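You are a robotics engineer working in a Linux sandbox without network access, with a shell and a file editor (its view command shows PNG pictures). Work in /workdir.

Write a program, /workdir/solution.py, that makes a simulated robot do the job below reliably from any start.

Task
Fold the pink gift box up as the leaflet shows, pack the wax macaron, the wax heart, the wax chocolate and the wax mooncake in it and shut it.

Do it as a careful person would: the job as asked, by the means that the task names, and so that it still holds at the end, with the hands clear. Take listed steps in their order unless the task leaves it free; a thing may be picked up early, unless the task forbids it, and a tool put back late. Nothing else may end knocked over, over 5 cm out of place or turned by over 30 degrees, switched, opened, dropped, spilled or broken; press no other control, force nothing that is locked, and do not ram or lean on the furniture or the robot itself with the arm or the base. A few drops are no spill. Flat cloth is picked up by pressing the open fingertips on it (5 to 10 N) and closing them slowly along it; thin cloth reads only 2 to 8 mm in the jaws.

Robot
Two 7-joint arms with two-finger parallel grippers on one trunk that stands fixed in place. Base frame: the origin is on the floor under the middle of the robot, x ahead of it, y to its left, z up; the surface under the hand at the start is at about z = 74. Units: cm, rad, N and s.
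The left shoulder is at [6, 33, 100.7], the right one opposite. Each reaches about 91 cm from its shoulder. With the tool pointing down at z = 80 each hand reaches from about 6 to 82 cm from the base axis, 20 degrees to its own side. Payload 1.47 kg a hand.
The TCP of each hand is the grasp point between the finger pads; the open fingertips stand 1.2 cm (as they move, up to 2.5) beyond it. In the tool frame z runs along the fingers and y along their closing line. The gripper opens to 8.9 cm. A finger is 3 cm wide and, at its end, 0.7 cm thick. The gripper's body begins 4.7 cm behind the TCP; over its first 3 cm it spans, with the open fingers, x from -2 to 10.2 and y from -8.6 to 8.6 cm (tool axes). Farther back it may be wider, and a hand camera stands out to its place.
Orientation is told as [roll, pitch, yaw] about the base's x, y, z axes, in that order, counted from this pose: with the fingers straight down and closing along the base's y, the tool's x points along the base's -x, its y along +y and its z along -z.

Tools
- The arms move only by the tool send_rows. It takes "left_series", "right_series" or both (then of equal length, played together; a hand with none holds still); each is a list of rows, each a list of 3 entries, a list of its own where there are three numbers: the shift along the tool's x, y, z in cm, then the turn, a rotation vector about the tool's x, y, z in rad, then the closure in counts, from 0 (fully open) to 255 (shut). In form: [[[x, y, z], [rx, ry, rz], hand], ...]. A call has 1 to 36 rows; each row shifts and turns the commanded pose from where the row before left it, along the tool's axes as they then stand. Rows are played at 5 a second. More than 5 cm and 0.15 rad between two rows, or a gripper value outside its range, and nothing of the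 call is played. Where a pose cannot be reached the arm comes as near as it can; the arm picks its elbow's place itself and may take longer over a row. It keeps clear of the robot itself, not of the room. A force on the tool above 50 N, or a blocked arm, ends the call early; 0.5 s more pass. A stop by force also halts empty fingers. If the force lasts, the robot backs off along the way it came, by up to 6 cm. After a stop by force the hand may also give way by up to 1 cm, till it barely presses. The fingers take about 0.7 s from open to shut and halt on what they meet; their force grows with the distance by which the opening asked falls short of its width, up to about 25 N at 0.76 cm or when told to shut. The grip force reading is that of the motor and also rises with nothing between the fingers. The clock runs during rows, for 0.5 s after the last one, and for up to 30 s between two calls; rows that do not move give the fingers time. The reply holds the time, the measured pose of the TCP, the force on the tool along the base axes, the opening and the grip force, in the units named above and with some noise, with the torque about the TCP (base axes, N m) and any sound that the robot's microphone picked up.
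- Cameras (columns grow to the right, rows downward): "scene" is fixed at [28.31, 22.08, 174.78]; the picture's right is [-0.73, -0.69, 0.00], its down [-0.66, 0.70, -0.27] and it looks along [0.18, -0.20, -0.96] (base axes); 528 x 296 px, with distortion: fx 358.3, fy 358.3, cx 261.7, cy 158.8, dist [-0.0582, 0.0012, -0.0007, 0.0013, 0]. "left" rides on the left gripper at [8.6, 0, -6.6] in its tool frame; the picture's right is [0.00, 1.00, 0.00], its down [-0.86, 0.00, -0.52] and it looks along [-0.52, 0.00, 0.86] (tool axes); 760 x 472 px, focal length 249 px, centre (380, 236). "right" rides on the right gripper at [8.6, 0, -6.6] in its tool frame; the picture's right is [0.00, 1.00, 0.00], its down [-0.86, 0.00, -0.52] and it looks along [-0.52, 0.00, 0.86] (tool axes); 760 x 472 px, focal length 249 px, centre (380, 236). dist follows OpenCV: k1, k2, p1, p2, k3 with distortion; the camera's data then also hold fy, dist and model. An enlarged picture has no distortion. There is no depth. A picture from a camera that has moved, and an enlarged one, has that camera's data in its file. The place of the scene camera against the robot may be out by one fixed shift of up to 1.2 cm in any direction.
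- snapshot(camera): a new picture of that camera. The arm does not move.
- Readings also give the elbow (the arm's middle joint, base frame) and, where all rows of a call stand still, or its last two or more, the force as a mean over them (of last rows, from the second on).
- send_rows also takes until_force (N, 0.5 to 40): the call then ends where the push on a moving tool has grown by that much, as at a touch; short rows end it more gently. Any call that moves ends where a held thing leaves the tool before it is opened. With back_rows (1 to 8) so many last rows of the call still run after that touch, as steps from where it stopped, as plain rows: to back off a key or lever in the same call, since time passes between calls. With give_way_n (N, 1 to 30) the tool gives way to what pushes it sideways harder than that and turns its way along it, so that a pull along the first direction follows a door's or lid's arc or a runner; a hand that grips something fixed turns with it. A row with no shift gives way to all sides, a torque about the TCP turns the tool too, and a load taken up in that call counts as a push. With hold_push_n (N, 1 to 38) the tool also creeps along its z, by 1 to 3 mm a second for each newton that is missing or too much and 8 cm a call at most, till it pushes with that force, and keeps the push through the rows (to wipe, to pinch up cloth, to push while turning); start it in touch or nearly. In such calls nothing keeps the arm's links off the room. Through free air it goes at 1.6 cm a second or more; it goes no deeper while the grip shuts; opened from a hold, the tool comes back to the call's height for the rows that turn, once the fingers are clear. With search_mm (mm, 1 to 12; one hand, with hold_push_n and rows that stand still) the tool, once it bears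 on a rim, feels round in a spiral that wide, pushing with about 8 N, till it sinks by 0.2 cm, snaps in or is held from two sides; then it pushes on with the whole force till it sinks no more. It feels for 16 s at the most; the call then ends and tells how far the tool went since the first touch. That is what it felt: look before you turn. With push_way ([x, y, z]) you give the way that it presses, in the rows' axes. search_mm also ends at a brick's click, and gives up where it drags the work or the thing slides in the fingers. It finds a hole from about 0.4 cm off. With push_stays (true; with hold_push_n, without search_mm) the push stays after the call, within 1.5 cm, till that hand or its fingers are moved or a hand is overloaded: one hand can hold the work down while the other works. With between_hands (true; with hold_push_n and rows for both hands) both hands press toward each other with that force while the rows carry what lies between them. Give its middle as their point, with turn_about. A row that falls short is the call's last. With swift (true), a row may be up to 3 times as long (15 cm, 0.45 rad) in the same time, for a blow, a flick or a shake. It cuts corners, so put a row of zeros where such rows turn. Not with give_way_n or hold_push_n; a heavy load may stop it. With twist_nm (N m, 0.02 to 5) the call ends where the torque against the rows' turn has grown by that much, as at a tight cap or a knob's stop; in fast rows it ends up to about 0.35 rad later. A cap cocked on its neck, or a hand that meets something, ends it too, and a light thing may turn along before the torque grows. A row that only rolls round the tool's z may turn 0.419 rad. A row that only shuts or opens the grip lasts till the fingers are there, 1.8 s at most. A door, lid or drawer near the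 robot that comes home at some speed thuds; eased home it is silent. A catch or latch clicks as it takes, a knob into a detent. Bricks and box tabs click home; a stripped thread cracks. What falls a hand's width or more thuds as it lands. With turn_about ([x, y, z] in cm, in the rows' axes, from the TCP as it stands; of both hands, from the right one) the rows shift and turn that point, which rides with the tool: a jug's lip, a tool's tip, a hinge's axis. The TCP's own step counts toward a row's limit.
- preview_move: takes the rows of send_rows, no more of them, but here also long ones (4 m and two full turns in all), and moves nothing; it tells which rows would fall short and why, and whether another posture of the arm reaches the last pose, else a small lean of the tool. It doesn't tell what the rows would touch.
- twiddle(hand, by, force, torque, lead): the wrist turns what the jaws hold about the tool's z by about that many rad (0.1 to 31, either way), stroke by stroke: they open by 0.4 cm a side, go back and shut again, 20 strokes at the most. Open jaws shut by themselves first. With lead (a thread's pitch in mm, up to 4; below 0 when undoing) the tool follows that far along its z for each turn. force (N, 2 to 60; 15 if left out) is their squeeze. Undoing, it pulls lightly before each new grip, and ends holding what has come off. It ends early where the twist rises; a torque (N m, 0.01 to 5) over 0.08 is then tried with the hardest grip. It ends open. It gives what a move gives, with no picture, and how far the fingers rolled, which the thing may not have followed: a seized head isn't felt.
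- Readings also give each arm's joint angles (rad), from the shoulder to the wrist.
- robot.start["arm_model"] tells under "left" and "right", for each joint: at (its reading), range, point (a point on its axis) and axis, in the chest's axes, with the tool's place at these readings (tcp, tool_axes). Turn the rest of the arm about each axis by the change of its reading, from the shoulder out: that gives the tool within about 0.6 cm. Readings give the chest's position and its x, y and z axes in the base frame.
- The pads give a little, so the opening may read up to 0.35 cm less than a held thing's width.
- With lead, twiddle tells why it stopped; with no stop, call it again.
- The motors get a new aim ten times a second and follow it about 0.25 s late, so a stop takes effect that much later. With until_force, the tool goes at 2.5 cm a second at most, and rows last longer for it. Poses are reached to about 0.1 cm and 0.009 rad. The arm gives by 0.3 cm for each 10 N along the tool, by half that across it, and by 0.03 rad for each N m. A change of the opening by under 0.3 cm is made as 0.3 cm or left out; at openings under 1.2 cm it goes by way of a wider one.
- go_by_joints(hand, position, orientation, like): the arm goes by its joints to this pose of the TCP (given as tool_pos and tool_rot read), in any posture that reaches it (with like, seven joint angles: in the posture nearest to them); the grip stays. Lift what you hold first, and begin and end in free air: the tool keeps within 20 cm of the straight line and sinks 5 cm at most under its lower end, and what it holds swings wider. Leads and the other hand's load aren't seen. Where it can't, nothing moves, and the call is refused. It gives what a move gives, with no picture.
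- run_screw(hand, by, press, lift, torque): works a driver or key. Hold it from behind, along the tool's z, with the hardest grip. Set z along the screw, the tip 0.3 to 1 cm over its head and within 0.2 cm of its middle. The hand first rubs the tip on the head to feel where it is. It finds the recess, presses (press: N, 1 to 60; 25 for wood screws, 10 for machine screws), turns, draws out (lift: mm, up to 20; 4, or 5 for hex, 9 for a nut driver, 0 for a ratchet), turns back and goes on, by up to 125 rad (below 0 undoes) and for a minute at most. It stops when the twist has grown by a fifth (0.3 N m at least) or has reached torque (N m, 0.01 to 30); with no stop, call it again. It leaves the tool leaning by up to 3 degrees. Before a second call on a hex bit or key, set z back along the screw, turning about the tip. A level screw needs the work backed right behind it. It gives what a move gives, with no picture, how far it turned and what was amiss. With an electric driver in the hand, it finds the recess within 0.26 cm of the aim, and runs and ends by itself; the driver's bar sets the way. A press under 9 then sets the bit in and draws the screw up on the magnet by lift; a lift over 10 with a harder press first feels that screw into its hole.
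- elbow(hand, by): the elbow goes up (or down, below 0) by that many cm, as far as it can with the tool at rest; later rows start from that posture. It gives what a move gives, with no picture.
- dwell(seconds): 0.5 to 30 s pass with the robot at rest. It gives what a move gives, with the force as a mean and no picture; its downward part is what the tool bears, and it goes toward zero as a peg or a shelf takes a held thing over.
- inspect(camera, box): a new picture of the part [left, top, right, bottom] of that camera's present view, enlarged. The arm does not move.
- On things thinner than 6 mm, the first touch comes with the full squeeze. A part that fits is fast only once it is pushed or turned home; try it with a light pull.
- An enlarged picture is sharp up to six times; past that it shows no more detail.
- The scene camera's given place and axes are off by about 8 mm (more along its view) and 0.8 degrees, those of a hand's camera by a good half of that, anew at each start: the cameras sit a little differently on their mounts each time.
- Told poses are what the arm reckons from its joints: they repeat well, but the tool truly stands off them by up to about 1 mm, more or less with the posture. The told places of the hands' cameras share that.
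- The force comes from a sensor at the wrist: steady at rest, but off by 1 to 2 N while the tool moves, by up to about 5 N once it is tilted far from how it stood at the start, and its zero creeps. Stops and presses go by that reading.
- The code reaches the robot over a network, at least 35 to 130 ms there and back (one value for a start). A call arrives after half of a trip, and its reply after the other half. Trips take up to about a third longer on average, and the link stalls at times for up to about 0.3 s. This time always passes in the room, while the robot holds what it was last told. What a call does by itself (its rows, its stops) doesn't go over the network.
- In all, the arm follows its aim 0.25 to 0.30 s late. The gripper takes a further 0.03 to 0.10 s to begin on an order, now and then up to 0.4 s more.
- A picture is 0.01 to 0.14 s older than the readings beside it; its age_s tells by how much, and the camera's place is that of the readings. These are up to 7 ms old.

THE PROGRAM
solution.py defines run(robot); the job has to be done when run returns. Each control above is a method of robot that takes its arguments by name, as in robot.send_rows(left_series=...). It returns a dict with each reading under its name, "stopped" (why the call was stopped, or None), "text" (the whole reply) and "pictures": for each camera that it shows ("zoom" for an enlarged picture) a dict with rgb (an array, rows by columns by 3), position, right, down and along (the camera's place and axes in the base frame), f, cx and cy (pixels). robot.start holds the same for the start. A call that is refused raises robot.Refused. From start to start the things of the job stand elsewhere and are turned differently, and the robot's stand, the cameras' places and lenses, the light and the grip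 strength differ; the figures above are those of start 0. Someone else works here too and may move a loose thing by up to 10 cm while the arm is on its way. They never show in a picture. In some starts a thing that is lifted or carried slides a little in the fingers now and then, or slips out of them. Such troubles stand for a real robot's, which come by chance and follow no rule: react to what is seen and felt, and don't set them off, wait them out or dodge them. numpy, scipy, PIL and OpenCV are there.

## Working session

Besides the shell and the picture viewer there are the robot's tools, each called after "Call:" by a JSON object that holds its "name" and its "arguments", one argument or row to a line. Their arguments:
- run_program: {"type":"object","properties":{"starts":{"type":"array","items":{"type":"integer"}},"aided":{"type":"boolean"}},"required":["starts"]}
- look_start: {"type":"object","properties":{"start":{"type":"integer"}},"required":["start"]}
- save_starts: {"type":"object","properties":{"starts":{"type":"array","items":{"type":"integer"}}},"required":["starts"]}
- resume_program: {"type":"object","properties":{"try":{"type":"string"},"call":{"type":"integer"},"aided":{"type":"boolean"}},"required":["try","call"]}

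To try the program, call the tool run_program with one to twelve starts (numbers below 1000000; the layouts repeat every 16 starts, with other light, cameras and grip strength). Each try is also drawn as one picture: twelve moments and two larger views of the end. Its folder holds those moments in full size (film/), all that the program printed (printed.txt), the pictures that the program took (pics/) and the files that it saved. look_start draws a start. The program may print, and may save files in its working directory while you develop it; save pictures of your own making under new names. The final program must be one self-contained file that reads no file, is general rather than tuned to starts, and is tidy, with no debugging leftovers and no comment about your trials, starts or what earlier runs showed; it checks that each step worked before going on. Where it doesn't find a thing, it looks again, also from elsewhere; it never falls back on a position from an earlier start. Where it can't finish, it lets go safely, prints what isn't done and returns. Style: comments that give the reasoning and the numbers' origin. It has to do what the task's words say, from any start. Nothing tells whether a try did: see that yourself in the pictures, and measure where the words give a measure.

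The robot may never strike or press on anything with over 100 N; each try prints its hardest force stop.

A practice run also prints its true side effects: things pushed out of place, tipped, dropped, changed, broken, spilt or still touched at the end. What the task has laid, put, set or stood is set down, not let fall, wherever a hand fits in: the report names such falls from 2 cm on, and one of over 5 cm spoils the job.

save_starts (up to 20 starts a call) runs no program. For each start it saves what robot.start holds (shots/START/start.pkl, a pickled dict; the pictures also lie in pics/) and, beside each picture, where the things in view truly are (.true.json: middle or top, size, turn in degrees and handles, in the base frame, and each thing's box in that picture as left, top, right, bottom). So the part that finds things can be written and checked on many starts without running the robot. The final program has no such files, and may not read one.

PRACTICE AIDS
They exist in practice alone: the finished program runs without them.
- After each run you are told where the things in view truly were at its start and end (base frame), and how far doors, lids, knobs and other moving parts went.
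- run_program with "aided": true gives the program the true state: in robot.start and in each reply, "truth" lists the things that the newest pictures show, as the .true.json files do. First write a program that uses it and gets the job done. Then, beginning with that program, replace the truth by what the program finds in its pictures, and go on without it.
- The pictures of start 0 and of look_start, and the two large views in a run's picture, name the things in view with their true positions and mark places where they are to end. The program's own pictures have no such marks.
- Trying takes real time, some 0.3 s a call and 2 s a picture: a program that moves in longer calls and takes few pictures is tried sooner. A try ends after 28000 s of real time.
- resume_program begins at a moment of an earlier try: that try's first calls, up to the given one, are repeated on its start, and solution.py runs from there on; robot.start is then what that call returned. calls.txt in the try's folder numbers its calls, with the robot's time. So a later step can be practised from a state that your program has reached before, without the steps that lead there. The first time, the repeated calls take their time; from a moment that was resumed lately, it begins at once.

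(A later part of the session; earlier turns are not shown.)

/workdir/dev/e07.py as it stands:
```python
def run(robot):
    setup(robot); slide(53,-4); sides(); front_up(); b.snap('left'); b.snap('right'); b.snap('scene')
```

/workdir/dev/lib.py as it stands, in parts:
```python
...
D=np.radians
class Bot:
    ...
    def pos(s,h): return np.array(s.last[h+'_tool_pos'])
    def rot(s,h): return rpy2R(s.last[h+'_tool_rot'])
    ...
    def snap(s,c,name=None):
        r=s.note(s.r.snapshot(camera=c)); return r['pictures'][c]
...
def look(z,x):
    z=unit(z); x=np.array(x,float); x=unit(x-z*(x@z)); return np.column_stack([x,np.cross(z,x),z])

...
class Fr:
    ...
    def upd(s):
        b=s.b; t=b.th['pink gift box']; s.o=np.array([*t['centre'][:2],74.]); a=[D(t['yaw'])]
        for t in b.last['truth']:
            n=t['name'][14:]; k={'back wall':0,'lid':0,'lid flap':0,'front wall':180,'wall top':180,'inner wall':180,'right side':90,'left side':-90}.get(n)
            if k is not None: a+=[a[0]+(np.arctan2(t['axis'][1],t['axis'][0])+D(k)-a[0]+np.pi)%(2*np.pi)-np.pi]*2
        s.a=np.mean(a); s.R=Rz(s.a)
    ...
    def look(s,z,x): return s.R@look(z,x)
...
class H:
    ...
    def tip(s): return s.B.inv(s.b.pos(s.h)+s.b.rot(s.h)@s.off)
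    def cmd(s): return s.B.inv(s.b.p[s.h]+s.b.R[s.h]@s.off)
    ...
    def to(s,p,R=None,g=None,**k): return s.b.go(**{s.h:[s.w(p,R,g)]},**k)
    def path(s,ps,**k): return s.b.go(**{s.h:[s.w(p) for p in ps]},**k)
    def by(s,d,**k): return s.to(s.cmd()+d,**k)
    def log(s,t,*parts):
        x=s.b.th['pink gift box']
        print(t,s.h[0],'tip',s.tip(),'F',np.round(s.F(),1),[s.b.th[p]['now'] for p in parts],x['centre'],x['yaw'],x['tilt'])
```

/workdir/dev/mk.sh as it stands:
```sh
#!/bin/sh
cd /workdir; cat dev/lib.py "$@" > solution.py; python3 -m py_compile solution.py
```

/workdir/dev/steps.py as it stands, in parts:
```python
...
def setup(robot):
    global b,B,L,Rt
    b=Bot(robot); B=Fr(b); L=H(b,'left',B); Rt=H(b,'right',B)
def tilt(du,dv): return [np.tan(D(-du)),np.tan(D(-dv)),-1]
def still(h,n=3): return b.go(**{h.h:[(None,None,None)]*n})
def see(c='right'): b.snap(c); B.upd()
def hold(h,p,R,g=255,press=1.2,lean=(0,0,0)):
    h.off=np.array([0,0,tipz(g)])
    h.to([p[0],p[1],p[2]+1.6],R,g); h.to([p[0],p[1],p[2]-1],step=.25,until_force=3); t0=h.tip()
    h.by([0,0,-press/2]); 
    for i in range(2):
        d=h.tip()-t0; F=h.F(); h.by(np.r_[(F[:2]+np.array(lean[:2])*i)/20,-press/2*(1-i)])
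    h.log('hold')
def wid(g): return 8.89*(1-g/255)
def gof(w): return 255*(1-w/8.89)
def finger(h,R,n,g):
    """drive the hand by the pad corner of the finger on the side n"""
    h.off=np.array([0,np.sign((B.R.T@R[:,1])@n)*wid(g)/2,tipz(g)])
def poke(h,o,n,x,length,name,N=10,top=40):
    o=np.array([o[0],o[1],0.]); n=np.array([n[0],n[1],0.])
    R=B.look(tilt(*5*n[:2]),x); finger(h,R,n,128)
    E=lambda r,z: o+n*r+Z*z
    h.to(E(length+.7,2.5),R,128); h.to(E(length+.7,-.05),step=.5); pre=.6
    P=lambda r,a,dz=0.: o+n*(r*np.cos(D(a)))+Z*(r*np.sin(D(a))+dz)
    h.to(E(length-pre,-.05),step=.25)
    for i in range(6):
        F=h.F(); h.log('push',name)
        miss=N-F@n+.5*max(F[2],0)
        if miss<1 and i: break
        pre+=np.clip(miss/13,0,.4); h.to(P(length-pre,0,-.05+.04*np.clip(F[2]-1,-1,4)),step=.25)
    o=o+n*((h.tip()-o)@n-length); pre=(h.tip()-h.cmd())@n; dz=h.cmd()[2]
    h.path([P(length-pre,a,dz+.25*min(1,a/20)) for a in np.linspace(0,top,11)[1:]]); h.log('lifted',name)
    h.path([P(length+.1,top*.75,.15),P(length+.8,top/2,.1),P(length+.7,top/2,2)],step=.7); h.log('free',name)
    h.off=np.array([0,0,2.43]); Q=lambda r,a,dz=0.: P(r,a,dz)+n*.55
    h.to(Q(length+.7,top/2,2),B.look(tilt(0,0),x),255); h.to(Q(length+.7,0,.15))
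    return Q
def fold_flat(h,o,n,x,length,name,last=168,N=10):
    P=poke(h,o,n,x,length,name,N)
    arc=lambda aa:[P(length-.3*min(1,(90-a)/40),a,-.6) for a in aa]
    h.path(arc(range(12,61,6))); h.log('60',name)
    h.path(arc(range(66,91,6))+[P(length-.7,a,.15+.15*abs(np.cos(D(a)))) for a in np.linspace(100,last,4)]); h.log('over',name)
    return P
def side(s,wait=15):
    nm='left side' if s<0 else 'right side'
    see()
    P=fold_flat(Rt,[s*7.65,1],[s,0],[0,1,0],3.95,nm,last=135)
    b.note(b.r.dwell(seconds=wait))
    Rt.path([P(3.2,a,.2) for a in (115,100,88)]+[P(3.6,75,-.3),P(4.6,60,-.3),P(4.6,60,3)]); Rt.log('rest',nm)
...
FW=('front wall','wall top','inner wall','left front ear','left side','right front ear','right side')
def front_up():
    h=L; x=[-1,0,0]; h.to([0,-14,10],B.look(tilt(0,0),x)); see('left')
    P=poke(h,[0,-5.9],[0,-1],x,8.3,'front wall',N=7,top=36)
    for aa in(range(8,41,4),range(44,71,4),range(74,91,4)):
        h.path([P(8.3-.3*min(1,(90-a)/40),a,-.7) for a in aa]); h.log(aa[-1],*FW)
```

```bash
cd /workdir; head -24 runs/022_start2/printed.txt; tail -3 runs/022_start2/calls.txt
```

```text
slid r tip [-0.54 -0.46  7.86] F [-0.1  0.3 -0.2] [] [52.5, -4.5, 74.2] 179.0 0
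hold l tip [-0.07 -0.93  1.16] F [-0.7  0.8 17.2] [] [52.6, -4.6, 74.1] 179.0 0
push r tip [-11.33   1.21   0.06] F [-7.2  0.5  0.1] [1.0] [52.5, -4.6, 74.1] 179.0 0
push r tip [-11.21   1.27   0.16] F [-8.7  0.2  0.4] [2.1] [52.4, -4.6, 74.1] 178.0 0
push r tip [-11.15   1.29   0.17] F [-9.8  0.7 -0.4] [2.3] [52.4, -4.6, 74.1] 178.0 0
lifted r tip [-10.18   1.31   2.58] F [-6.3  1.4  0.7] [39.4] [52.3, -4.6, 74.1] 178.0 0
free r tip [-11.52   1.07   3.59] F [ 0.1 -0.1  0. ] [14.9] [52.3, -4.6, 74.1] 178.0 0
60 r tip [-9.89  1.09  2.96] F [-5.3 -0.7  2.5] [61.6] [52.3, -4.6, 74.1] 178.0 0
over r tip [-5.56  1.12  2.72] F [-3.2  0.6  1. ] [134.4] [52.3, -4.6, 74.1] 178.0 0
rest r tip [-9.99  1.01  7.04] F [-0.3 -0.  -0.4] [79.8] [52.3, -4.6, 74.1] 178.0 0
over r tip [-4.67  3.02  0.76] F [0.4 0.1 0.1] [148.9, 74.0] [52.4, -4.6, 74.1] 178.0 0
rest r tip [-5.96  9.59  7.05] F [ 0.1  0.  -0.3] [79.1, 73.9] [52.4, -4.6, 74.1] 178.0 0
push r tip [11.11  0.99  0.28] F [3.5 0.4 4.7] [-0.0] [52.4, -4.6, 74.1] 178.0 0
push r tip [10.63  1.05  0.3 ] F [1.  0.3 2.1] [0.0] [52.4, -4.6, 74.1] 178.0 0
push r tip [10.34  1.06  0.29] F [3.3 0.4 4.7] [-0.0] [52.4, -4.6, 74.1] 178.0 0
push r tip [9.87 1.05 0.31] F [1.3 0.7 2.1] [0.0] [52.4, -4.6, 74.1] 178.0 0
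push r tip [9.59 1.07 0.28] F [2.5 0.5 4.3] [-0.0] [52.4, -4.6, 74.1] 178.0 0
push r tip [9.1  1.07 0.29] F [1.4 0.2 2.5] [0.0] [52.4, -4.6, 74.1] 178.0 0
lifted r tip [7.73 1.08 2.9 ] F [-0.   0.2 -0.3] [0.0] [52.4, -4.6, 74.1] 178.0 0
free r tip [9.2  1.11 3.77] F [-0.2  0.2 -0.1] [0.0] [52.4, -4.6, 74.1] 178.0 0
60 r tip [7.15 1.06 2.79] F [-0.2  0.3 -0.1] [0.0] [52.4, -4.6, 74.1] 178.0 0
over r tip [3.17 0.91 2.75] F [3.6 0.1 1.8] [0.0] [52.4, -4.6, 74.1] 178.0 0
rest r tip [7.7  1.08 7.19] F [-0.1  0.5 -0.2] [0.0] [52.4, -4.6, 74.1] 178.0 0
over r tip [4.79 3.07 0.85] F [-0.   0.4 -0.4] [0.2, 0.0] [52.4, -4.6, 74.1] 178.0 0
97 180.5 s snapshot
98 180.6 s snapshot
99 180.6 s snapshot
```

```bash
cd /workdir; python3 - <<'E'
s=open('dev/steps.py').read()
a=s.index('def poke'); e=s.index('def fold_flat(')
s=s[:a]+'''def poke(h,o,n,x,length,name,N=10,top=38,more=()):
    o=np.array([o[0],o[1],0.]); n=np.array([n[0],n[1],0.])
    R=B.look(tilt(*5*n[:2]),x); finger(h,R,n,128)
    P=lambda r,a,dz=0.: o+n*(r*np.cos(D(a)))+Z*(r*np.sin(D(a))+dz)
    h.to(P(length+.6,0,2.5),R,128); F0=h.F(); h.to(P(length+.6,0,-.2),step=.5)
    h.to(P(length-.6,0,-.2),step=.25); ready=False
    for i in range(24):
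        F=h.F()-F0; t=h.tip()-o; a=np.arctan2(t@Z,t@n); er=n*np.cos(a)+Z*np.sin(a); et=Z*np.cos(a)-n*np.sin(a)
        h.log('%d %.1f'%(np.degrees(a),F@er),name,*more)
        if np.degrees(a)>top or (ready and F@er<1.5): break
        miss=N-F@er
        if ready: step=length*.07
        else:
            step=.05*np.clip(F[2]-2,-2,4); ready=miss<1.5 and F[2]<4
        h.by(et*step-er*np.clip(miss/15,-.2,.35))
    h.path([P(length+.1,top*.75,.15),P(length+.8,top/2,.1),P(length+.7,top/2,2)],step=.7); h.log('free',name,*more)
    h.off=np.array([0,0,2.43]); Q=lambda r,a,dz=0.: P(r,a,dz)+n*.55
    h.to(Q(length+.7,top/2,2),B.look(tilt(0,0),x),255); h.to(Q(length+.7,0,.15))
    return Q
'''+s[e:]
s=s.replace("N=7,top=36)","N=6,top=40,more=FW[1:3])")
open('dev/steps.py','w').write(s)
E
dev/mk.sh dev/steps.py dev/e07.py
```

```text
(no output)
```

Call:
{"name": "run_program", "arguments": {
  "starts": [2],
  "aided": true
}}

```text
start 2: the program ran to its end; ended at 193 s after 121 calls; force stops 0; side effects: sweet box is still touched; sweet box inner is still touched; picture: runs/023_start2/film.png
truly, at the start (base frame, cm): pink gift box middle [48.9, -6.1, 74.1], turned 177.0 degrees; wax macaron middle [53.3, 21.7, 75.0], turned -23.0 degrees; pink gift box inside top [48.9, -6.3, 74.3], turned 177.0 degrees; wax heart middle [69.8, 13.6, 74.9], turned -86.0 degrees; wax chocolate middle [51.3, -37.0, 74.8], turned 177.0 degrees; wax mooncake middle [69.6, -29.9, 74.9], turned -21.0 degrees; core pin middle [47.0, 30.5, 77.3], turned -90.0 degrees; pink gift box inner wall middle [49.5, 6.3, 74.1], turned to 0.0 degrees (shut 90.0, open 0.0); pink gift box right lid wing middle [39.5, -21.1, 74.1], turned to 0.0 degrees (shut 90.0,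 open 0.0); pink gift box wall top middle [49.4, 4.1, 74.1], turned to -0.0 degrees (shut 90.0, open 0.0); pink gift box right front ear middle [39.7, 2.4, 74.1], turned to -0.0 degrees (shut 90.0, open 0.0); pink gift box lid middle [48.1, -21.3, 74.1], turned to -0.0 degrees (shut 90.0, open 0.0); pink gift box front wall middle [49.3, 1.8, 74.1], turned to -0.0 degrees (shut 90.0, open 0.0); core pin middle [47.0, 34.5, 77.3], turned -90.0 degrees; pink gift box lid flap middle [47.7, -28.2, 74.1], turned to 0.0 degrees (shut 90.0, open 0.0); pink gift box right back ear middle [38.9, -13.4, 74.1], turned to 0.0 degrees (shut 90.0, open 0.0)
truly, at the end (base frame, cm): pink gift box middle [53.0, -4.7, 74.1], turned 179.0 degrees; wax macaron middle [53.3, 21.7, 75.0], turned -23.0 degrees; pink gift box inside top [53.0, -4.8, 74.3], turned 179.0 degrees; wax heart middle [69.8, 13.6, 74.9], turned -86.0 degrees; wax chocolate middle [51.3, -37.0, 74.8], turned 177.0 degrees; wax mooncake middle [69.6, -29.9, 74.9], turned -21.0 degrees; pink gift box inner wall middle [53.1, 1.4, 80.6], turned to 5.1 degrees (shut 90.0, open 0.0); pink gift box back wall middle [52.8, -12.6, 74.1], turned to 0.3 degrees (shut 90.0, open 0.0); pink gift box wall top middle [53.1, 1.6, 78.4], turned to 5.9 degrees (shut 90.0, open 0.0); pink gift box left back ear middle [59.0, -10.8, 76.6], turned to 79.0 degrees (shut 90.0, open 0.0); pink gift box front wall middle [53.1, 1.4, 76.1], turned to 84.5 degrees (shut 90.0, open 0.0); pink gift box left side middle [61.2, -4.9, 76.0], turned to 72.5 degrees (shut 90.0, open 0.0); pink gift box left front ear middle [59.0, 0.8, 76.7], turned to 87.5 degrees (shut 90.0, open 0.0); pink gift box right back ear middle [43.2, -12.2, 74.4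], turned to -0.2 degrees (shut 90.0, open 0.0); pink gift box right side middle [43.4, -4.4, 74.5], turned to 9.5 degrees (shut 90.0, open 0.0); pink gift box lid middle [52.6, -19.9, 74.2], turned to -0.2 degrees (shut 90.0, open 0.0)
truly, parts that move: pink gift box inner wall turns from 90 (shut) to 0 (open) degrees: 0 at the start, -0.4 to 13.2 on the way, 5.1 at the end; pink gift box right lid wing turns from 90 (shut) to 0 (open) degrees: 0 at the start, 0 to 0.1 on the way, 0.1 at the end; pink gift box wall top turns from 90 (shut) to 0 (open) degrees: -0 at the start, -0.8 to 14.7 on the way, 5.9 at the end; pink gift box right front ear turns from 90 (shut) to 0 (open) degrees: -0 at the start, -0.5 to 0.2 on the way, -0.5 at the end; pink gift box lid turns from 90 (shut) to 0 (open) degrees: -0 at the start, -0.2 to -0 on the way, -0.2 at the end; pink gift box front wall turns from 90 (shut) to 0 (open) degrees: -0 at the start, -0 to 84.5 on the way, 84.5 at the end; pink gift box lid flap turns from 90 (shut) to 0 (open) degrees: 0 at the start, 0 to 0 on the way, -0 at the end; pink gift box right back ear turns from 90 (shut) to 0 (open) degrees: 0 at the start, -0.7 to 0.3 on the way, -0.2 at the end
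 [4.75 3.06 0.77] F [0.  0.  0.1] [-0.7, 9.2] [53.0, -4.6, 74.1] 179.0 0
rest r tip [6.05 9.64 7.13] F [-0.   0.5 -0.4] [-0.7, 9.2] [53.0, -4.6, 74.1] 179.0 0
hold r tip [-0.04  2.58  1.11] F [ 2.2  0.7 21.3] [] [52.8, -4.4, 74.1] 179.0 0
over l tip [-4.61 -3.    0.72] F [ 0.3 -0.2  0.1] [149.0, 73.2] [52.8, -4.4, 74.1] 179.0 0
rest l tip [-5.95 -9.46  6.99] F [-0.3 -0.1  0. ] [76.2, 72.8] [52.8, -4.4, 74.1] 179.0 0
over l tip [ 4.71 -2.9   0.71] F [-0.3 -0.4  0.2] [-0.5, 9.4] [52.9, -4.4, 74.1] 179.0 0
rest l tip [ 5.99 -9.51  7.04] F [-0.3 -0.2  0.1] [-0.5, 9.4] [52.9, -4.4, 74.1] 179.0 0
 box [52.9, -4.4, 74.1] 179.0 0 {'lbe': 79.1, 'ls': 72.8, 'rs': 9.4, 'lfe': 76.2}
 box [52.9, -4.4, 74.1] 179.0 0 {'lbe': 79.1, 'ls': 72.8, 'rs': 9.4, 'lfe': 76.2}
0 5.9 l tip [ -0.14 -13.98   0.03] F [-0.1 -5.9  4.7] [0.2, -0.0, -0.0] [52.9, -4.4, 74.1] 179.0 0
0 5.8 l tip [ -0.14 -13.98   0.03] F [-0.7 -5.8  3.4] [0.2, -0.0, -0.0] [52.9, -4.4, 74.1] 179.0 0
0 5.6 l tip [ -0.14 -13.97   0.03] F [-1.4 -5.6  1.6] [0.2, -0.0, -0.0] [52.9, -4.4, 74.1] 179.0 0
3 4.8 l tip [ -0.11 -13.95   0.51] F [-0.8 -4.8 -0.1] [2.3, 1.2, 0.9] [52.9, -4.5, 74.1] 179.0 0
7 5.7 l tip [ -0.1  -13.86   1.07] F [-0.3 -5.7  0. ] [4.5, 3.2, 2.7] [52.9, -4.5, 74.1] 179.0 0
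11 5.6 l tip [ -0.08 -13.74   1.64] F [-0.3 -5.7  0.1] [6.8, 5.1, 4.3] [52.9, -4.5, 74.1] 179.0 0
16 5.3 l tip [ -0.09 -13.58   2.23] F [ 0.  -5.5  0.1] [9.4, 6.7, 5.7] [52.9, -4.5, 74.1] 179.0 0
20 5.2 l tip [ -0.07 -13.36   2.77] F [ 0.1 -5.5  0.2] [11.5, 8.7, 7.5] [52.9, -4.5, 74.1] 179.0 0
24 4.8 l tip [ -0.08 -13.11   3.33] F [-0.5 -5.1  0.3] [14.6, 10.2, 8.8] [52.9, -4.5, 74.1] 179.0 0
28 4.8 l tip [ -0.09 -12.81   3.83] F [-0.2 -5.2  0.5] [16.5, 12.6, 11.0] [52.9, -4.5, 74.1] 179.0 0
33 6.8 l tip [ -0.11 -12.48   4.34] F [ 0.7 -6.7  2.3] [20.6, 12.7, 11.2] [52.9, -4.5, 74.1] 179.0 0
37 5.3 l tip [ -0.1  -12.15   4.85] F [ 0.3 -5.4  1.7] [24.4, 12.7, 11.2] [52.9, -4.5, 74.1] 179.0 0
42 5.8 l tip [ -0.09 -11.79   5.32] F [ 0.8 -6.   2.1] [28.4, 12.9, 11.3] [52.9, -4.5, 74.1] 179.0 0
free l tip [  0.03 -14.33   5.03] F [-0.1 -0.2  0.2] [7.2, -0.8, -0.4] [52.9, -4.5, 74.1] 179.0 0
40 l tip [ -0.07 -13.05   4.55] F [ 0.8 -7.7  4.3] [27.6, 14.7, 13.2, 76.1, 72.8, -0.5, 9.5] [53.0, -4.7, 74.1] 179.0 0
68 l tip [-0.01 -9.55  6.81] F [-0.7 -2.1  0.3] [63.3, 9.5, 8.3, 79.3, 72.6, -0.5, 9.5] [53.0, -4.7, 74.1] 179.0 0
90 l tip [ 0.01 -6.41  7.69] F [-0.3 -1.9  1.4] [84.5, 5.9, 5.1, 87.5, 72.5, -0.5, 9.5] [53.0, -4.7, 74.1] 179.0 0
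```

```bash
cd /workdir; head -44 runs/023_start2/printed.txt | cut -c1-70; tail -3 runs/023_start2/calls.txt
```

```text
slid r tip [-0.42 -0.56  7.81] F [-0.   0.1 -0.2] [] [52.6, -4.6, 74.1
hold l tip [-0.12 -0.94  1.13] F [ 0.3  0.6 19.1] [] [52.7, -4.7, 74.1
0 8.2 r tip [-11.37   1.13   0.  ] F [-8.  -0.6 -0.3] [0.3] [52.7, -4.
0 8.8 r tip [-11.32   1.16   0.  ] F [-8.6 -1.2  0.6] [0.2] [52.6, -4.
0 10.0 r tip [-11.29   1.15  -0.  ] F [-9.8 -0.6  1.7] [0.2] [52.6, -4
1 9.9 r tip [-11.24   1.22   0.12] F [-9.7 -0.9 -0.2] [1.8] [52.6, -4.
5 9.9 r tip [-11.19   1.23   0.35] F [-9.8 -0.6 -0.6] [5.1] [52.5, -4.
10 9.6 r tip [-11.12   1.24   0.63] F [-9.7 -0.6 -1.1] [9.4] [52.5, -4
14 9.2 r tip [-11.06   1.26   0.9 ] F [-9.7  0.2 -1.4] [13.6] [52.5, -
17 9.3 r tip [-11.01   1.27   1.09] F [-9.9  0.1 -1.2] [16.2] [52.5, -
23 9.1 r tip [-10.91   1.24   1.42] F [-9.8  0.1 -0.2] [21.3] [52.5, -
29 9.0 r tip [-10.74   1.27   1.73] F [-9.8  0.3  0.5] [26.5] [52.5, -
34 8.9 r tip [-10.59   1.24   2.  ] F [-9.7  0.1  1.2] [31.2] [52.5, -
38 9.2 r tip [-10.41   1.26   2.21] F [-9.7  0.2  2.2] [35.3] [52.5, -
free r tip [-11.9    1.03   3.53] F [0.3 0.4 0.1] [12.8] [52.5, -4.7, 
60 r tip [-10.32   1.14   2.88] F [-5.4  0.4  1.6] [55.6] [52.5, -4.8,
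over r tip [-5.87  1.05  2.77] F [-2.2 -0.1  2.2] [130.0] [52.5, -4.8,
rest r tip [-10.39   1.08   6.98] F [ 0.1  0.2 -0.2] [78.8] [52.5, -4.
over r tip [-4.63  3.07  0.67] F [0.5 0.1 0.2] [149.2, 73.3] [52.5, -4
rest r tip [-5.96  9.62  7.1 ] F [-0.   0.2 -0.1] [79.2, 73.0] [52.5, 
0 6.1 r tip [11.41  1.17 -0.  ] F [5.9 0.6 4.3] [0.2] [52.5, -4.8, 74.
0 8.7 r tip [11.31  1.19  0.02] F [8.5 1.2 4.3] [0.2] [52.6, -4.7, 74.
0 8.7 r tip [11.22  1.22  0.02] F [8.5 0.9 2.8] [0.2] [52.7, -4.7, 74.
0 9.0 r tip [11.17  1.23  0.02] F [8.8 0.7 2.9] [0.2] [52.7, -4.7, 74.
2 7.6 r tip [11.07  1.27  0.14] F [ 7.5  0.4 -0.6] [2.2] [52.8, -4.7, 
5 8.4 r tip [11.    1.31  0.34] F [ 8.4  1.1 -0.8] [4.9] [52.9, -4.7, 
10 8.8 r tip [10.89  1.33  0.6 ] F [ 9.1  0.9 -1.3] [9.0] [52.9, -4.7,
14 9.0 r tip [10.78  1.31  0.84] F [ 9.5  1.7 -1.4] [12.3] [53.0, -4.7
18 8.8 r tip [10.68  1.31  1.03] F [ 9.7  1.6 -1.5] [15.5] [53.0, -4.6
24 8.2 r tip [10.56  1.31  1.35] F [ 9.4  2.2 -0.9] [20.5] [53.0, -4.6
29 9.9 r tip [10.42  1.29  1.56] F [11.2  1.1  0.3] [23.4] [53.1, -4.6
36 10.1 r tip [10.23  1.31  1.9 ] F [11.4  1.3  1.6] [29.3] [53.1, -4.
41 9.9 r tip [10.06  1.28  2.16] F [11.   1.7  2.6] [34.2] [53.1, -4.6
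free r tip [12.05  1.2   3.58] F [-0.   0.2 -0.2] [11.7] [53.1, -4.6, 
60 r tip [10.15  1.08  2.75] F [ 0.2  0.3 -0.2] [11.7] [53.1, -4.6, 74
over r tip [5.97 1.09 2.68] F [-0.   0.1 -0.1] [11.7] [53.1, -4.6, 74.
rest r tip [10.58  1.07  7.12] F [0.1 0.1 0. ] [11.7] [53.0, -4.6, 74.
over r tip [4.75 3.06 0.77] F [0.  0.  0.1] [-0.7, 9.2] [53.0, -4.6, 7
rest r tip [6.05 9.64 7.13] F [-0.   0.5 -0.4] [-0.7, 9.2] [53.0, -4.6
hold r tip [-0.04  2.58  1.11] F [ 2.2  0.7 21.3] [] [52.8, -4.4, 74.1
over l tip [-4.61 -3.    0.72] F [ 0.3 -0.2  0.1] [149.0, 73.2] [52.8,
rest l tip [-5.95 -9.46  6.99] F [-0.3 -0.1  0. ] [76.2, 72.8] [52.8, 
over l tip [ 4.71 -2.9   0.71] F [-0.3 -0.4  0.2] [-0.5, 9.4] [52.9, -
rest l tip [ 5.99 -9.51  7.04] F [-0.3 -0.2  0.1] [-0.5, 9.4] [52.9, -
119 192.9 s snapshot
120 192.9 s snapshot
121 193.0 s snapshot
```

```bash
cd /workdir; python3 - <<'E'
s=open('dev/steps.py').read()
a=s.index('def poke'); e=s.index('def side(')
s=s[:a]+'''HOLD=[None,None]
def track():
    h=HOLD[0]; p=b.pos(h.h)+b.rot(h.h)@h.off; B.o=B.o+np.r_[(p-HOLD[1])[:2],0]; HOLD[1]=p
def see(c='right'):
    b.snap(c); B.upd()
    if HOLD[0]: h=HOLD[0]; HOLD[1]=b.pos(h.h)+b.rot(h.h)@h.off
def poke(h,o,n,x,length,name,N=10,top=58,more=()):
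    o=np.array([o[0],o[1],0.]); n=np.array([n[0],n[1],0.])
    R=B.look(tilt(*5*n[:2]),x); finger(h,R,n,128)
    P=lambda r,a,dz=0.: o+n*(r*np.cos(D(a)))+Z*(r*np.sin(D(a))+dz)
    h.to(P(length+.6,0,2.5),R,128); F0=h.F(); h.to(P(length+.6,0,-.2),step=.5)
    h.to(P(length-.6,0,-.2),step=.25); ready=False; best=0
    for i in range(30):
        track(); F=h.F()-F0; t=h.tip()-o; a=np.arctan2(t@Z,t@n); er=n*np.cos(a)+Z*np.sin(a); et=Z*np.cos(a)-n*np.sin(a)
        if ready and F@er<1.5: print('slipped'); break
        best=np.degrees(a)
        if best>top: break
        miss=N*(1 if best<25 else .8)-F@er
        if ready: step=length*(.07 if best<20 else .11)
        else:
            step=.05*np.clip(F[2]-2,-2,4); ready=miss<1.5 and F[2]<4
        h.by(et*step-er*np.clip(miss/15,-.2,.35))
    h.log('%d n%d %.1f %s'%(best,i,F@er,B.o[:2]),name,*more)
    h.path([P(length+.1,best*.8,.1),P(length+.6,best*.6,.1),P(length+.7,best*.45,2)],step=.7); track(); h.log('free %s'%B.o[:2],name,*more)
    h.off=np.array([0,0,2.43]); Q=lambda r,a,dz=0.: P(r,a,dz)+n*.55
    h.to(Q(length+.7,best*.45,2),B.look(tilt(0,0),x),255); h.to(Q(length+.5,0,.15))
    h.path([Q(length*np.cos(D(.35*best))+.25,0,.15),Q(length,60,-.8)],step=.5); h.log('60',name,*more)
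    return Q
def fold_flat(h,o,n,x,length,name,last=168,N=10):
    P=poke(h,o,n,x,length,name,N); track()
    h.path([P(length,a,-.8) for a in range(66,91,6)]+[P(length-.7,a,.15+.15*abs(np.cos(D(a)))) for a in np.linspace(100,last,4)]); h.log('over',name)
    return P
'''+s[e:]
s=s.replace("def see(c='right'): b.snap(c); B.upd()\n","")
s=s.replace("    h.log('hold')\n","    h.log('hold'); HOLD[:]=h,b.pos(h.h)+b.rot(h.h)@h.off\n")
a=s.index("    P=poke(h,[0,-5.9]")
s=s[:a]+'''    P=poke(h,[0,-5.9],[0,-1],x,8.3,'front wall',N=5.5,top=56,more=FW[1:3]); track()
    h.path([P(8.3,a,-.8) for a in range(64,91,4)]); h.log(90,*FW)
'''
open('dev/steps.py','w').write(s)
E
dev/mk.sh dev/steps.py dev/e07.py
```

```text
(no output)
```

Call:
{"name": "run_program", "arguments": {
  "starts": [2],
  "aided": true
}}

```text
start 2: the program ran to its end; ended at 189 s after 122 calls; force stops 0; side effects: sweet box is still touched; picture: runs/024_start2/film.png
truly, at the start (base frame, cm): pink gift box middle [48.9, -6.1, 74.1], turned 177.0 degrees; wax macaron middle [53.3, 21.7, 75.0], turned -23.0 degrees; pink gift box inside top [48.9, -6.3, 74.3], turned 177.0 degrees; wax heart middle [69.8, 13.6, 74.9], turned -86.0 degrees; wax chocolate middle [51.3, -37.0, 74.8], turned 177.0 degrees; wax mooncake middle [69.6, -29.9, 74.9], turned -21.0 degrees; core pin middle [47.0, 30.5, 77.3], turned -90.0 degrees; pink gift box inner wall middle [49.5, 6.3, 74.1], turned to 0.0 degrees (shut 90.0, open 0.0); pink gift box right lid wing middle [39.5, -21.1, 74.1], turned to 0.0 degrees (shut 90.0, open 0.0); pink gift box wall top middle [49.4, 4.1, 74.1], turned to -0.0 degrees (shut 90.0, open 0.0); pink gift box right front ear middle [39.7, 2.4, 74.1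], turned to -0.0 degrees (shut 90.0, open 0.0); pink gift box lid middle [48.1, -21.3, 74.1], turned to -0.0 degrees (shut 90.0, open 0.0); pink gift box front wall middle [49.3, 1.8, 74.1], turned to -0.0 degrees (shut 90.0, open 0.0); core pin middle [47.0, 34.5, 77.3], turned -90.0 degrees; pink gift box lid flap middle [47.7, -28.2, 74.1], turned to 0.0 degrees (shut 90.0, open 0.0); pink gift box right back ear middle [38.9, -13.4, 74.1], turned to 0.0 degrees (shut 90.0, open 0.0)
truly, at the end (base frame, cm): pink gift box middle [52.7, -4.5, 74.1], turned 180.0 degrees; wax macaron middle [53.3, 21.7, 75.0], turned -23.0 degrees; pink gift box inside top [52.7, -4.7, 74.3], turned 180.0 degrees; wax heart middle [69.8, 13.6, 74.9], turned -86.0 degrees; wax chocolate middle [51.3, -37.0, 74.8], turned 177.0 degrees; wax mooncake middle [69.6, -29.9, 74.9], turned -21.0 degrees; pink gift box back wall middle [52.7, -12.4, 74.1], turned to 0.2 degrees (shut 90.0, open 0.0); pink gift box left back ear middle [58.8, -10.6, 76.6], turned to 76.7 degrees (shut 90.0, open 0.0); pink gift box right back ear middle [46.6, -10.5, 76.6], turned to 77.1 degrees (shut 90.0, open 0.0); pink gift box left side middle [60.9, -4.6, 76.0], turned to 74.0 degrees (shut 90.0, open 0.0); pink gift box right front ear middle [46.8, 1.7, 76.7], turned to 76.2 degrees (shut 90.0, open 0.0); pink gift box left front ear middle [58.7, 1.6, 76.7], turned to 76.1 degrees (shut 90.0, open 0.0); pink gift box right side middle [44.5, -4.5, 76.0], turned to 74.2 degrees (shut 90.0, open 0.0); pink gift box front wall middle [52.8, 3.4, 74.3], turned to 5.4 degrees (shut 90.0, open 0.0); pink gift box wall top middle [52.8, 5.6, 74.6], turned to 8.9 degrees (shut 90.0, open 0.0); pink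 gift box inner wall middle [52.8, 7.8, 75.1], turned to -1.4 degrees (shut 90.0, open 0.0)
truly, parts that move: pink gift box inner wall turns from 90 (shut) to 0 (open) degrees: 0 at the start, -1.4 to 10.1 on the way, -1.4 at the end; pink gift box right lid wing turns from 90 (shut) to 0 (open) degrees: 0 at the start, 0 to 0 on the way, 0 at the end; pink gift box wall top turns from 90 (shut) to 0 (open) degrees: -0 at the start, -1 to 11.6 on the way, 8.9 at the end; pink gift box right front ear turns from 90 (shut) to 0 (open) degrees: -0 at the start, -0 to 149.5 on the way, 76.2 at the end; pink gift box lid turns from 90 (shut) to 0 (open) degrees: -0 at the start, -0.1 to -0 on the way, -0.1 at the end; pink gift box front wall turns from 90 (shut) to 0 (open) degrees: -0 at the start, -0 to 18.7 on the way, 5.4 at the end; pink gift box lid flap turns from 90 (shut) to 0 (open) degrees: 0 at the start, 0 to 0 on the way, 0 at the end; pink gift box right back ear turns from 90 (shut) to 0 (open) degrees: 0 at the start, 0 to 150.5 on the way, 77.1 at the end
7.86] F [-0.1  0.3 -0.2] [] [52.5, -4.5, 74.2] 179.0 0
hold l tip [-0.12 -0.93  1.16] F [ 1.4 -0.8 18.4] [] [52.6, -4.6, 74.1] 179.0 0
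59 n13 6.8 [52.46 -4.63] r tip [-9.6   1.3   3.25] F [-7.   1.   3.6] [56.5] [52.4, -4.6, 74.1] 178.0 0
free [52.46 -4.63] r tip [-11.73   1.09   4.07] F [-0.1  0.1  0. ] [24.8] [52.4, -4.6, 74.1] 178.0 0
60 r tip [-10.18   1.14   2.53] F [-2.4  0.4 -1.4] [73.8] [52.4, -4.6, 74.1] 178.0 0
over r tip [-5.95  1.11  2.71] F [-2.5  1.   1.7] [132.3] [52.5, -4.7, 74.1] 178.0 0
rest r tip [-10.5    1.06   7.02] F [-0.2 -0.  -0.2] [80.0] [52.5, -4.6, 74.1] 178.0 0
over r tip [-4.6   3.03  0.67] F [ 0.5  0.4 -0.2] [149.8, 73.9] [52.5, -4.6, 74.1] 178.0 0
rest r tip [-5.94  9.57  7.15] F [ 0.1  0.2 -0.1] [76.8, 73.6] [52.5, -4.6, 74.1] 178.0 0
64 n15 7.6 [53.   -4.45] r tip [9.3  1.35 3.4 ] F [7.2 1.3 5.1] [60.3] [53.1, -4.5, 74.1] 179.0 0
free [52.99 -4.44] r tip [11.76  1.09  4.36] F [0.1 0.  0. ] [26.9] [53.1, -4.5, 74.1] 179.0 0
60 r tip [10.46  1.12  2.53] F [ 3.   0.5 -1.9] [67.9] [53.1, -4.5, 74.1] 179.0 0
over r tip [6.04 1.04 2.64] F [3.  0.5 1. ] [130.6] [53.1, -4.5, 74.1] 179.0 0
rest r tip [10.57  1.14  7.04] F [-0.1  0.1 -0.1] [78.0] [53.1, -4.5, 74.1] 179.0 0
over r tip [4.75 3.03 0.75] F [-0.5  0.5  0.1] [150.5, 73.8] [53.1, -4.5, 74.1] 179.0 0
rest r tip [6.07 9.61 7.17] F [ 0.  -0.2 -0.1] [77.2, 73.7] [53.0, -4.5, 74.1] 179.0 0
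hold r tip [-0.09  2.53  1.12] F [-1.2 -0.4 18.2] [] [52.7, -4.3, 74.1] 180.0 0
over l tip [-4.63 -3.07  0.65] F [ 0.3 -0.2  0.3] [149.6, 75.1] [52.7, -4.3, 74.1] 180.0 0
rest l tip [-5.94 -9.57  7.05] F [-0.5 -0.2 -0.1] [76.2, 74.0] [52.7, -4.3, 74.1] 180.0 0
over l tip [ 4.65 -3.02  0.68] F [-0.4 -0.6  0. ] [149.5, 74.5] [52.7, -4.3, 74.1] 180.0 0
rest l tip [ 6.06 -9.55  7.07] F [-0.1 -0.   0. ] [76.3, 74.2] [52.7, -4.3, 74.1] 180.0 0
 box [52.7, -4.3, 74.1] 180.0 0 {'lbe': 76.7, 'rbe': 77.1, 'ls': 74.0, 'rs': 74.2, 'lfe': 76.1, 'rfe': 76.3}
 box [52.7, -4.3, 74.1] 180.0 0 {'lbe': 76.7, 'rbe': 77.1, 'ls': 74.0, 'rs': 74.2, 'lfe': 76.1, 'rfe': 76.3}
slipped
30 n9 -0.2 [52.68 -4.36] l tip [  0.14 -12.01   4.89] F [-0.2 -0.2  0. ] [3.6, -1.0, -0.6] [52.7, -4.3, 74.1] 180.0 0
free [52.68 -4.36] l tip [  0.15 -14.69   4.19] F [ 0.4 -0.2  0. ] [3.6, -1.0, -0.6] [52.7, -4.3, 74.1] 180.0 0
60 l tip [  0.12 -10.61   6.48] F [ 0.2 -0.4  0.1] [5.4, 8.9, -1.4] [52.7, -4.5, 74.1] 180.0 0
90 l tip [ 0.02 -6.69  7.62] F [-0.  -0.2  0.2] [5.4, 8.9, -1.4, 76.1, 74.0, 76.2, 74.2] [52.7, -4.5, 74.1] 180.0 0
```

```bash
cd /workdir; head -14 runs/024_start2/printed.txt; tail -5 runs/024_start2/calls.txt
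```

```text
slid r tip [-0.54 -0.46  7.86] F [-0.1  0.3 -0.2] [] [52.5, -4.5, 74.2] 179.0 0
hold l tip [-0.12 -0.93  1.16] F [ 1.4 -0.8 18.4] [] [52.6, -4.6, 74.1] 179.0 0
59 n13 6.8 [52.46 -4.63] r tip [-9.6   1.3   3.25] F [-7.   1.   3.6] [56.5] [52.4, -4.6, 74.1] 178.0 0
free [52.46 -4.63] r tip [-11.73   1.09   4.07] F [-0.1  0.1  0. ] [24.8] [52.4, -4.6, 74.1] 178.0 0
60 r tip [-10.18   1.14   2.53] F [-2.4  0.4 -1.4] [73.8] [52.4, -4.6, 74.1] 178.0 0
over r tip [-5.95  1.11  2.71] F [-2.5  1.   1.7] [132.3] [52.5, -4.7, 74.1] 178.0 0
rest r tip [-10.5    1.06   7.02] F [-0.2 -0.  -0.2] [80.0] [52.5, -4.6, 74.1] 178.0 0
over r tip [-4.6   3.03  0.67] F [ 0.5  0.4 -0.2] [149.8, 73.9] [52.5, -4.6, 74.1] 178.0 0
rest r tip [-5.94  9.57  7.15] F [ 0.1  0.2 -0.1] [76.8, 73.6] [52.5, -4.6, 74.1] 178.0 0
64 n15 7.6 [53.   -4.45] r tip [9.3  1.35 3.4 ] F [7.2 1.3 5.1] [60.3] [53.1, -4.5, 74.1] 179.0 0
free [52.99 -4.44] r tip [11.76  1.09  4.36] F [0.1 0.  0. ] [26.9] [53.1, -4.5, 74.1] 179.0 0
60 r tip [10.46  1.12  2.53] F [ 3.   0.5 -1.9] [67.9] [53.1, -4.5, 74.1] 179.0 0
over r tip [6.04 1.04 2.64] F [3.  0.5 1. ] [130.6] [53.1, -4.5, 74.1] 179.0 0
rest r tip [10.57  1.14  7.04] F [-0.1  0.1 -0.1] [78.0] [53.1, -4.5, 74.1] 179.0 0
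118 186.6 s send_rows
119 188.5 s send_rows
120 188.6 s snapshot
121 188.6 s snapshot
122 188.7 s snapshot
```

```bash
cd /workdir; grep snapshot runs/024_start2/calls.txt | tr '\n' ';'; python3 - <<'E'
s=open('dev/steps.py').read()
s=s.replace("miss=N*(1 if best<25 else .8)-F@er","miss=N*(1 if best<25 or length>5 else .8)-F@er")
s=s.replace("step=length*(.07 if best<20 else .11)","step=min(.5,length*(.07 if best<20 else .11))")
s=s.replace("N=5.5,top=56","N=6.5,top=52")
s+='''def roll():
    h=L; R=b.R['left']; n=np.array([0,1.,0])
    w=4.0; g=gof(w); t=h.cmd()
    # inner finger stays where it is while the jaws open
    for ww in(1.5,2.8,w):
        finger(h,R,n,gof(ww)); h.to(t,g=gof(ww))
    h.log('open',*FW)
    for th in range(20,91,10):
        a=D(th); c=np.array([0,-5.9+.7*min(1,th/90),4.05])+(3.6-.6*th/90)*np.array([0,np.sin(a),np.cos(a)])+.15*np.array([0,-np.cos(a),np.sin(a)])
        h.to(c-n*.45*(1-(th/90)**2)); h.log(th,*FW)
    b.snap('left')
    for th in(100,110,120):
        a=D(th); c=np.array([0,-5.2,4.05])+3.0*np.array([0,np.sin(a),np.cos(a)])+.15*np.array([0,-np.cos(a),np.sin(a)])
        h.to(c); h.log(th,*FW)
    b.snap('left')
    for ww,z in((3.2,2.2),(2.6,1.8),(2.0,1.5),(1.4,1.4),(.9,1.4)):
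        finger(h,R,n,gof(ww)); h.to([0,-6.1+max(ww,1.05),z],g=gof(ww)); h.log('w%.1f %.2f %.1f'%(ww,b.last['left_width'],b.last['left_finger_force']),*FW)
    b.snap('left')
'''
open('dev/steps.py','w').write(s)
E
cat > dev/e09.py <<'E'
def run(robot):
    setup(robot); HOLD[:]=Rt,b.pos('right')+b.rot('right')@Rt.off; front_up(); roll(); b.snap('right')
E
dev/mk.sh dev/steps.py dev/e09.py
```

```text
7 8.6 s snapshot;17 28.0 s snapshot;42 70.2 s snapshot;48 81.2 s snapshot;75 124.8 s snapshot;88 144.0 s snapshot;94 154.7 s snapshot;99 164.0 s snapshot;100 164.0 s snapshot;102 167.2 s snapshot;120 188.6 s snapshot;121 188.6 s snapshot;122 188.7 s snapshot;
```

Call:
{"name": "resume_program", "arguments": {
  "try": "024_start2",
  "call": 100,
  "aided": true
}}

```text
start 2: the program ran to its end; ended at 213 s after 50 calls; force stops 0; side effects: sweet box is still touched; sweet box front is still touched; sweet box inner is still touched; picture: runs/025_start2/film.png
truly, at the start (base frame, cm): pink gift box middle [48.9, -6.1, 74.1], turned 177.0 degrees; wax macaron middle [53.3, 21.7, 75.0], turned -23.0 degrees; pink gift box inside top [48.9, -6.3, 74.3], turned 177.0 degrees; wax heart middle [69.8, 13.6, 74.9], turned -86.0 degrees; wax chocolate middle [51.3, -37.0, 74.8], turned 177.0 degrees; wax mooncake middle [69.6, -29.9, 74.9], turned -21.0 degrees; core pin middle [47.0, 30.5, 77.3], turned -90.0 degrees; pink gift box inner wall middle [49.5, 6.3, 74.1], turned to 0.0 degrees (shut 90.0, open 0.0); pink gift box right lid wing middle [39.5, -21.1, 74.1], turned to 0.0 degrees (shut 90.0, open 0.0); pink gift box wall top middle [49.4, 4.1, 74.1], turned to -0.0 degrees (shut 90.0, open 0.0); pink gift box right front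 ear middle [39.7, 2.4, 74.1], turned to -0.0 degrees (shut 90.0, open 0.0); pink gift box lid middle [48.1, -21.3, 74.1], turned to -0.0 degrees (shut 90.0, open 0.0); pink gift box front wall middle [49.3, 1.8, 74.1], turned to -0.0 degrees (shut 90.0, open 0.0); core pin middle [47.0, 34.5, 77.3], turned -90.0 degrees; pink gift box lid flap middle [47.7, -28.2, 74.1], turned to 0.0 degrees (shut 90.0, open 0.0); pink gift box right back ear middle [38.9, -13.4, 74.1], turned to 0.0 degrees (shut 90.0, open 0.0)
truly, at the end (base frame, cm): pink gift box middle [52.8, -4.6, 74.1], turned 179.0 degrees; wax macaron middle [53.3, 21.7, 75.0], turned -23.0 degrees; pink gift box inside top [52.8, -4.8, 74.3], turned 179.0 degrees; wax heart middle [69.8, 13.6, 74.9], turned -86.0 degrees; wax chocolate middle [51.3, -37.0, 74.8], turned 177.0 degrees; wax mooncake middle [69.6, -29.9, 74.9], turned -21.0 degrees; pink gift box inner wall middle [52.8, 0.7, 80.6], turned to 9.4 degrees (shut 90.0, open 0.0); pink gift box wall top middle [52.8, 1.3, 78.4], turned to 9.8 degrees (shut 90.0, open 0.0); pink gift box front wall middle [52.8, 1.3, 76.1], turned to 88.8 degrees (shut 90.0, open 0.0); pink gift box back wall middle [52.7, -12.5, 74.1], turned to 0.2 degrees (shut 90.0, open 0.0); pink gift box left back ear middle [58.9, -10.7, 76.6], turned to 76.7 degrees (shut 90.0, open 0.0); pink gift box left front ear middle [58.7, 0.9, 76.7], turned to 89.3 degrees (shut 90.0, open 0.0); pink gift box right front ear middle [46.9, 1.1, 76.7], turned to 89.3 degrees (shut 90.0, open 0.0); pink gift box right back ear middle [46.5, -10.6, 76.6], turned to 77.0 degrees (shut 90.0, open 0.0); pink gift box left side middle [61.0, -4.7, 76.0], turned to 72.7 degrees (shut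 90.0, open 0.0); pink gift box right side middle [44.5, -4.5, 76.0], turned to 72.3 degrees (shut 90.0, open 0.0)
truly, parts that move: pink gift box inner wall turns from 90 (shut) to 0 (open) degrees: 0 at the start, -1.7 to 13.4 on the way, 9.4 at the end; pink gift box right lid wing turns from 90 (shut) to 0 (open) degrees: 0 at the start, 0 to 0 on the way, 0 at the end; pink gift box wall top turns from 90 (shut) to 0 (open) degrees: -0 at the start, -1.3 to 16.2 on the way, 9.8 at the end; pink gift box right front ear turns from 90 (shut) to 0 (open) degrees: -0 at the start, -0 to 149.5 on the way, 89.3 at the end; pink gift box lid turns from 90 (shut) to 0 (open) degrees: -0 at the start, -0.1 to -0 on the way, -0.1 at the end; pink gift box front wall turns from 90 (shut) to 0 (open) degrees: -0 at the start, -0 to 94.8 on the way, 88.8 at the end; pink gift box lid flap turns from 90 (shut) to 0 (open) degrees: 0 at the start, 0 to 0 on the way, 0 at the end; pink gift box right back ear turns from 90 (shut) to 0 (open) degrees: 0 at the start, 0 to 150.5 on the way, 77 at the end
1 [52.68 -4.4 ] l tip [ -0.08 -10.48   6.52] F [ 2.4 -6.   4.8] [39.3, 15.0, 13.4] [52.7, -4.4, 74.1] 180.0 0
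free [52.68 -4.4 ] l tip [  0.   -14.02   5.67] F [ 0.1 -0.3  0.1] [14.1, 0.4, -0.1] [52.7, -4.4, 74.1] 180.0 0
60 l tip [ -0.08 -10.77   6.35] F [-1.3 -2.6  0.9] [45.4, 13.1, 10.0] [52.7, -4.6, 74.1] 180.0 0
90 l tip [-0.02 -6.71  7.58] F [-0.5 -1.9  2.7] [80.7, 10.9, 7.9, 86.3, 73.6, 86.2, 72.9] [52.7, -4.6, 74.1] 180.0 0
open l tip [ 0.01 -6.6   7.63] F [-0.  -1.2  2.8] [83.5, 9.3, 6.7, 87.3, 73.6, 87.2, 72.9] [52.7, -4.6, 74.1] 180.0 0
20 l tip [ 0.01 -5.14  7.45] F [-0.2 -1.4  3.4] [91.5, 11.0, 7.5, 93.6, 73.6, 93.5, 72.9] [52.7, -4.6, 74.1] 180.0 0
30 l tip [ 0.04 -4.42  7.26] F [ 0.3 -1.2  4.4] [92.5, 12.9, 9.4, 97.6, 73.5, 97.3, 72.8] [52.7, -4.6, 74.1] 180.0 0
40 l tip [ 0.04 -3.79  6.97] F [ 0.8 -0.4  5.3] [93.2, 15.1, 11.4, 100.4, 73.5, 99.9, 72.8] [52.7, -4.6, 74.1] 180.0 0
50 l tip [ 0.03 -3.24  6.64] F [ 0.9 -0.1  5.8] [93.1, 16.2, 12.6, 100.1, 73.5, 99.6, 72.8] [52.7, -4.6, 74.1] 180.0 0
60 l tip [ 0.02 -2.81  6.14] F [-0.2 -0.3  5.1] [91.8, 15.6, 11.6, 94.7, 73.5, 94.8, 72.8] [52.7, -4.6, 74.1] 180.0 0
70 l tip [-0.   -2.53  5.49] F [-0.6 -0.6  4.2] [91.7, 13.7, 9.9, 94.5, 73.5, 94.3, 72.8] [52.7, -4.6, 74.1] 180.0 0
80 l tip [ 0.01 -2.28  4.94] F [-0.7 -0.7  4.1] [91.8, 14.0, 10.2, 94.8, 73.5, 94.6, 72.8] [52.7, -4.6, 74.1] 180.0 0
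90 l tip [-0.   -2.17  4.46] F [ 0.4 -2.   5.8] [93.9, 11.6, 7.2, 103.1, 73.5, 102.5, 72.8] [52.7, -4.6, 74.1] 180.0 0
100 l tip [-0.03 -2.26  3.99] F [ 1.2 -3.1  6.5] [94.7, 9.1, 6.0, 106.8, 73.3, 105.5, 72.7] [52.7, -4.6, 74.1] 180.0 0
110 l tip [-0.03 -2.4   3.44] F [ 1.1 -3.3  6.4] [94.5, 8.9, 5.8, 105.2, 73.0, 104.6, 72.4] [52.7, -4.6, 74.1] 180.0 0
120 l tip [-0.05 -2.45  3.18] F [-0.  -1.4  8.8] [93.2, 9.9, 7.2, 100.2, 73.0, 99.8, 72.4] [52.7, -4.6, 74.1] 180.0 0
w3.2 4.26 12.9 l tip [-0.08 -2.86  3.23] F [ 4.2 -4.4 17.7] [94.8, 6.8, 5.8, 106.1, 72.9, 105.5, 72.4] [52.7, -4.6, 74.1] 180.0 0
w2.6 4.26 13.2 l tip [-0.09 -3.17  3.2 ] F [ 7.4 -3.  23.6] [94.8, 6.8, 5.8, 106.5, 72.8, 105.5, 72.4] [52.7, -4.6, 74.1] 180.0 0
w2.0 4.26 12.9 l tip [-0.11 -3.49  3.18] F [ 7.9 -1.1 27. ] [94.5, 6.8, 5.8, 104.8, 72.8, 104.4, 72.4] [52.8, -4.6, 74.1] 180.0 0
w1.4 4.26 12.2 l tip [-0.13 -4.07  3.19] F [ 7.8 -1.3 28.4] [89.3, 9.5, 9.0, 90.0, 72.7, 90.0, 72.3] [52.8, -4.6, 74.1] 179.0 0
w0.9 4.26 12.6 l tip [-0.14 -4.35  3.2 ] F [ 7.9 -1.4 28.5] [88.8, 9.8, 9.4, 89.3, 72.7, 89.3, 72.3] [52.8, -4.6, 74.1] 179.0 0
```

```bash
cd /workdir; head -3 runs/025_start2/printed.txt; python3 dev/vis.py 25 '*' 3 0.6; tail -25 runs/025_start2/calls.txt | tr '\n' ';'
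```

```text
54 n17 7.1 [52.68 -4.4 ] l tip [ -0.08 -10.48   6.52] F [ 2.4 -6.   4.8] [39.3, 15.0, 13.4] [52.7, -4.4, 74.1] 180.0 0
free [52.68 -4.4 ] l tip [  0.   -14.02   5.67] F [ 0.1 -0.3  0.1] [14.1, 0.4, -0.1] [52.7, -4.4, 74.1] 180.0 0
60 l tip [ -0.08 -10.77   6.35] F [-1.3 -2.6  0.9] [45.4, 13.1, 10.0] [52.7, -4.6, 74.1] 180.0 0
126 193.2 s send_rows;127 195.1 s send_rows;128 196.4 s send_rows;129 197.6 s send_rows;130 198.4 s send_rows;131 199.2 s send_rows;132 199.9 s send_rows;133 200.7 s send_rows;134 201.4 s send_rows;135 202.2 s send_rows;136 203.4 s send_rows;137 204.2 s send_rows;138 205.5 s send_rows;139 205.5 s snapshot;140 206.8 s send_rows;141 208.1 s send_rows;142 209.5 s send_rows;143 209.5 s snapshot;144 210.3 s send_rows;145 211.1 s send_rows;146 211.8 s send_rows;147 212.6 s send_rows;148 213.3 s send_rows;149 213.4 s snapshot;150 213.4 s snapshot;
```

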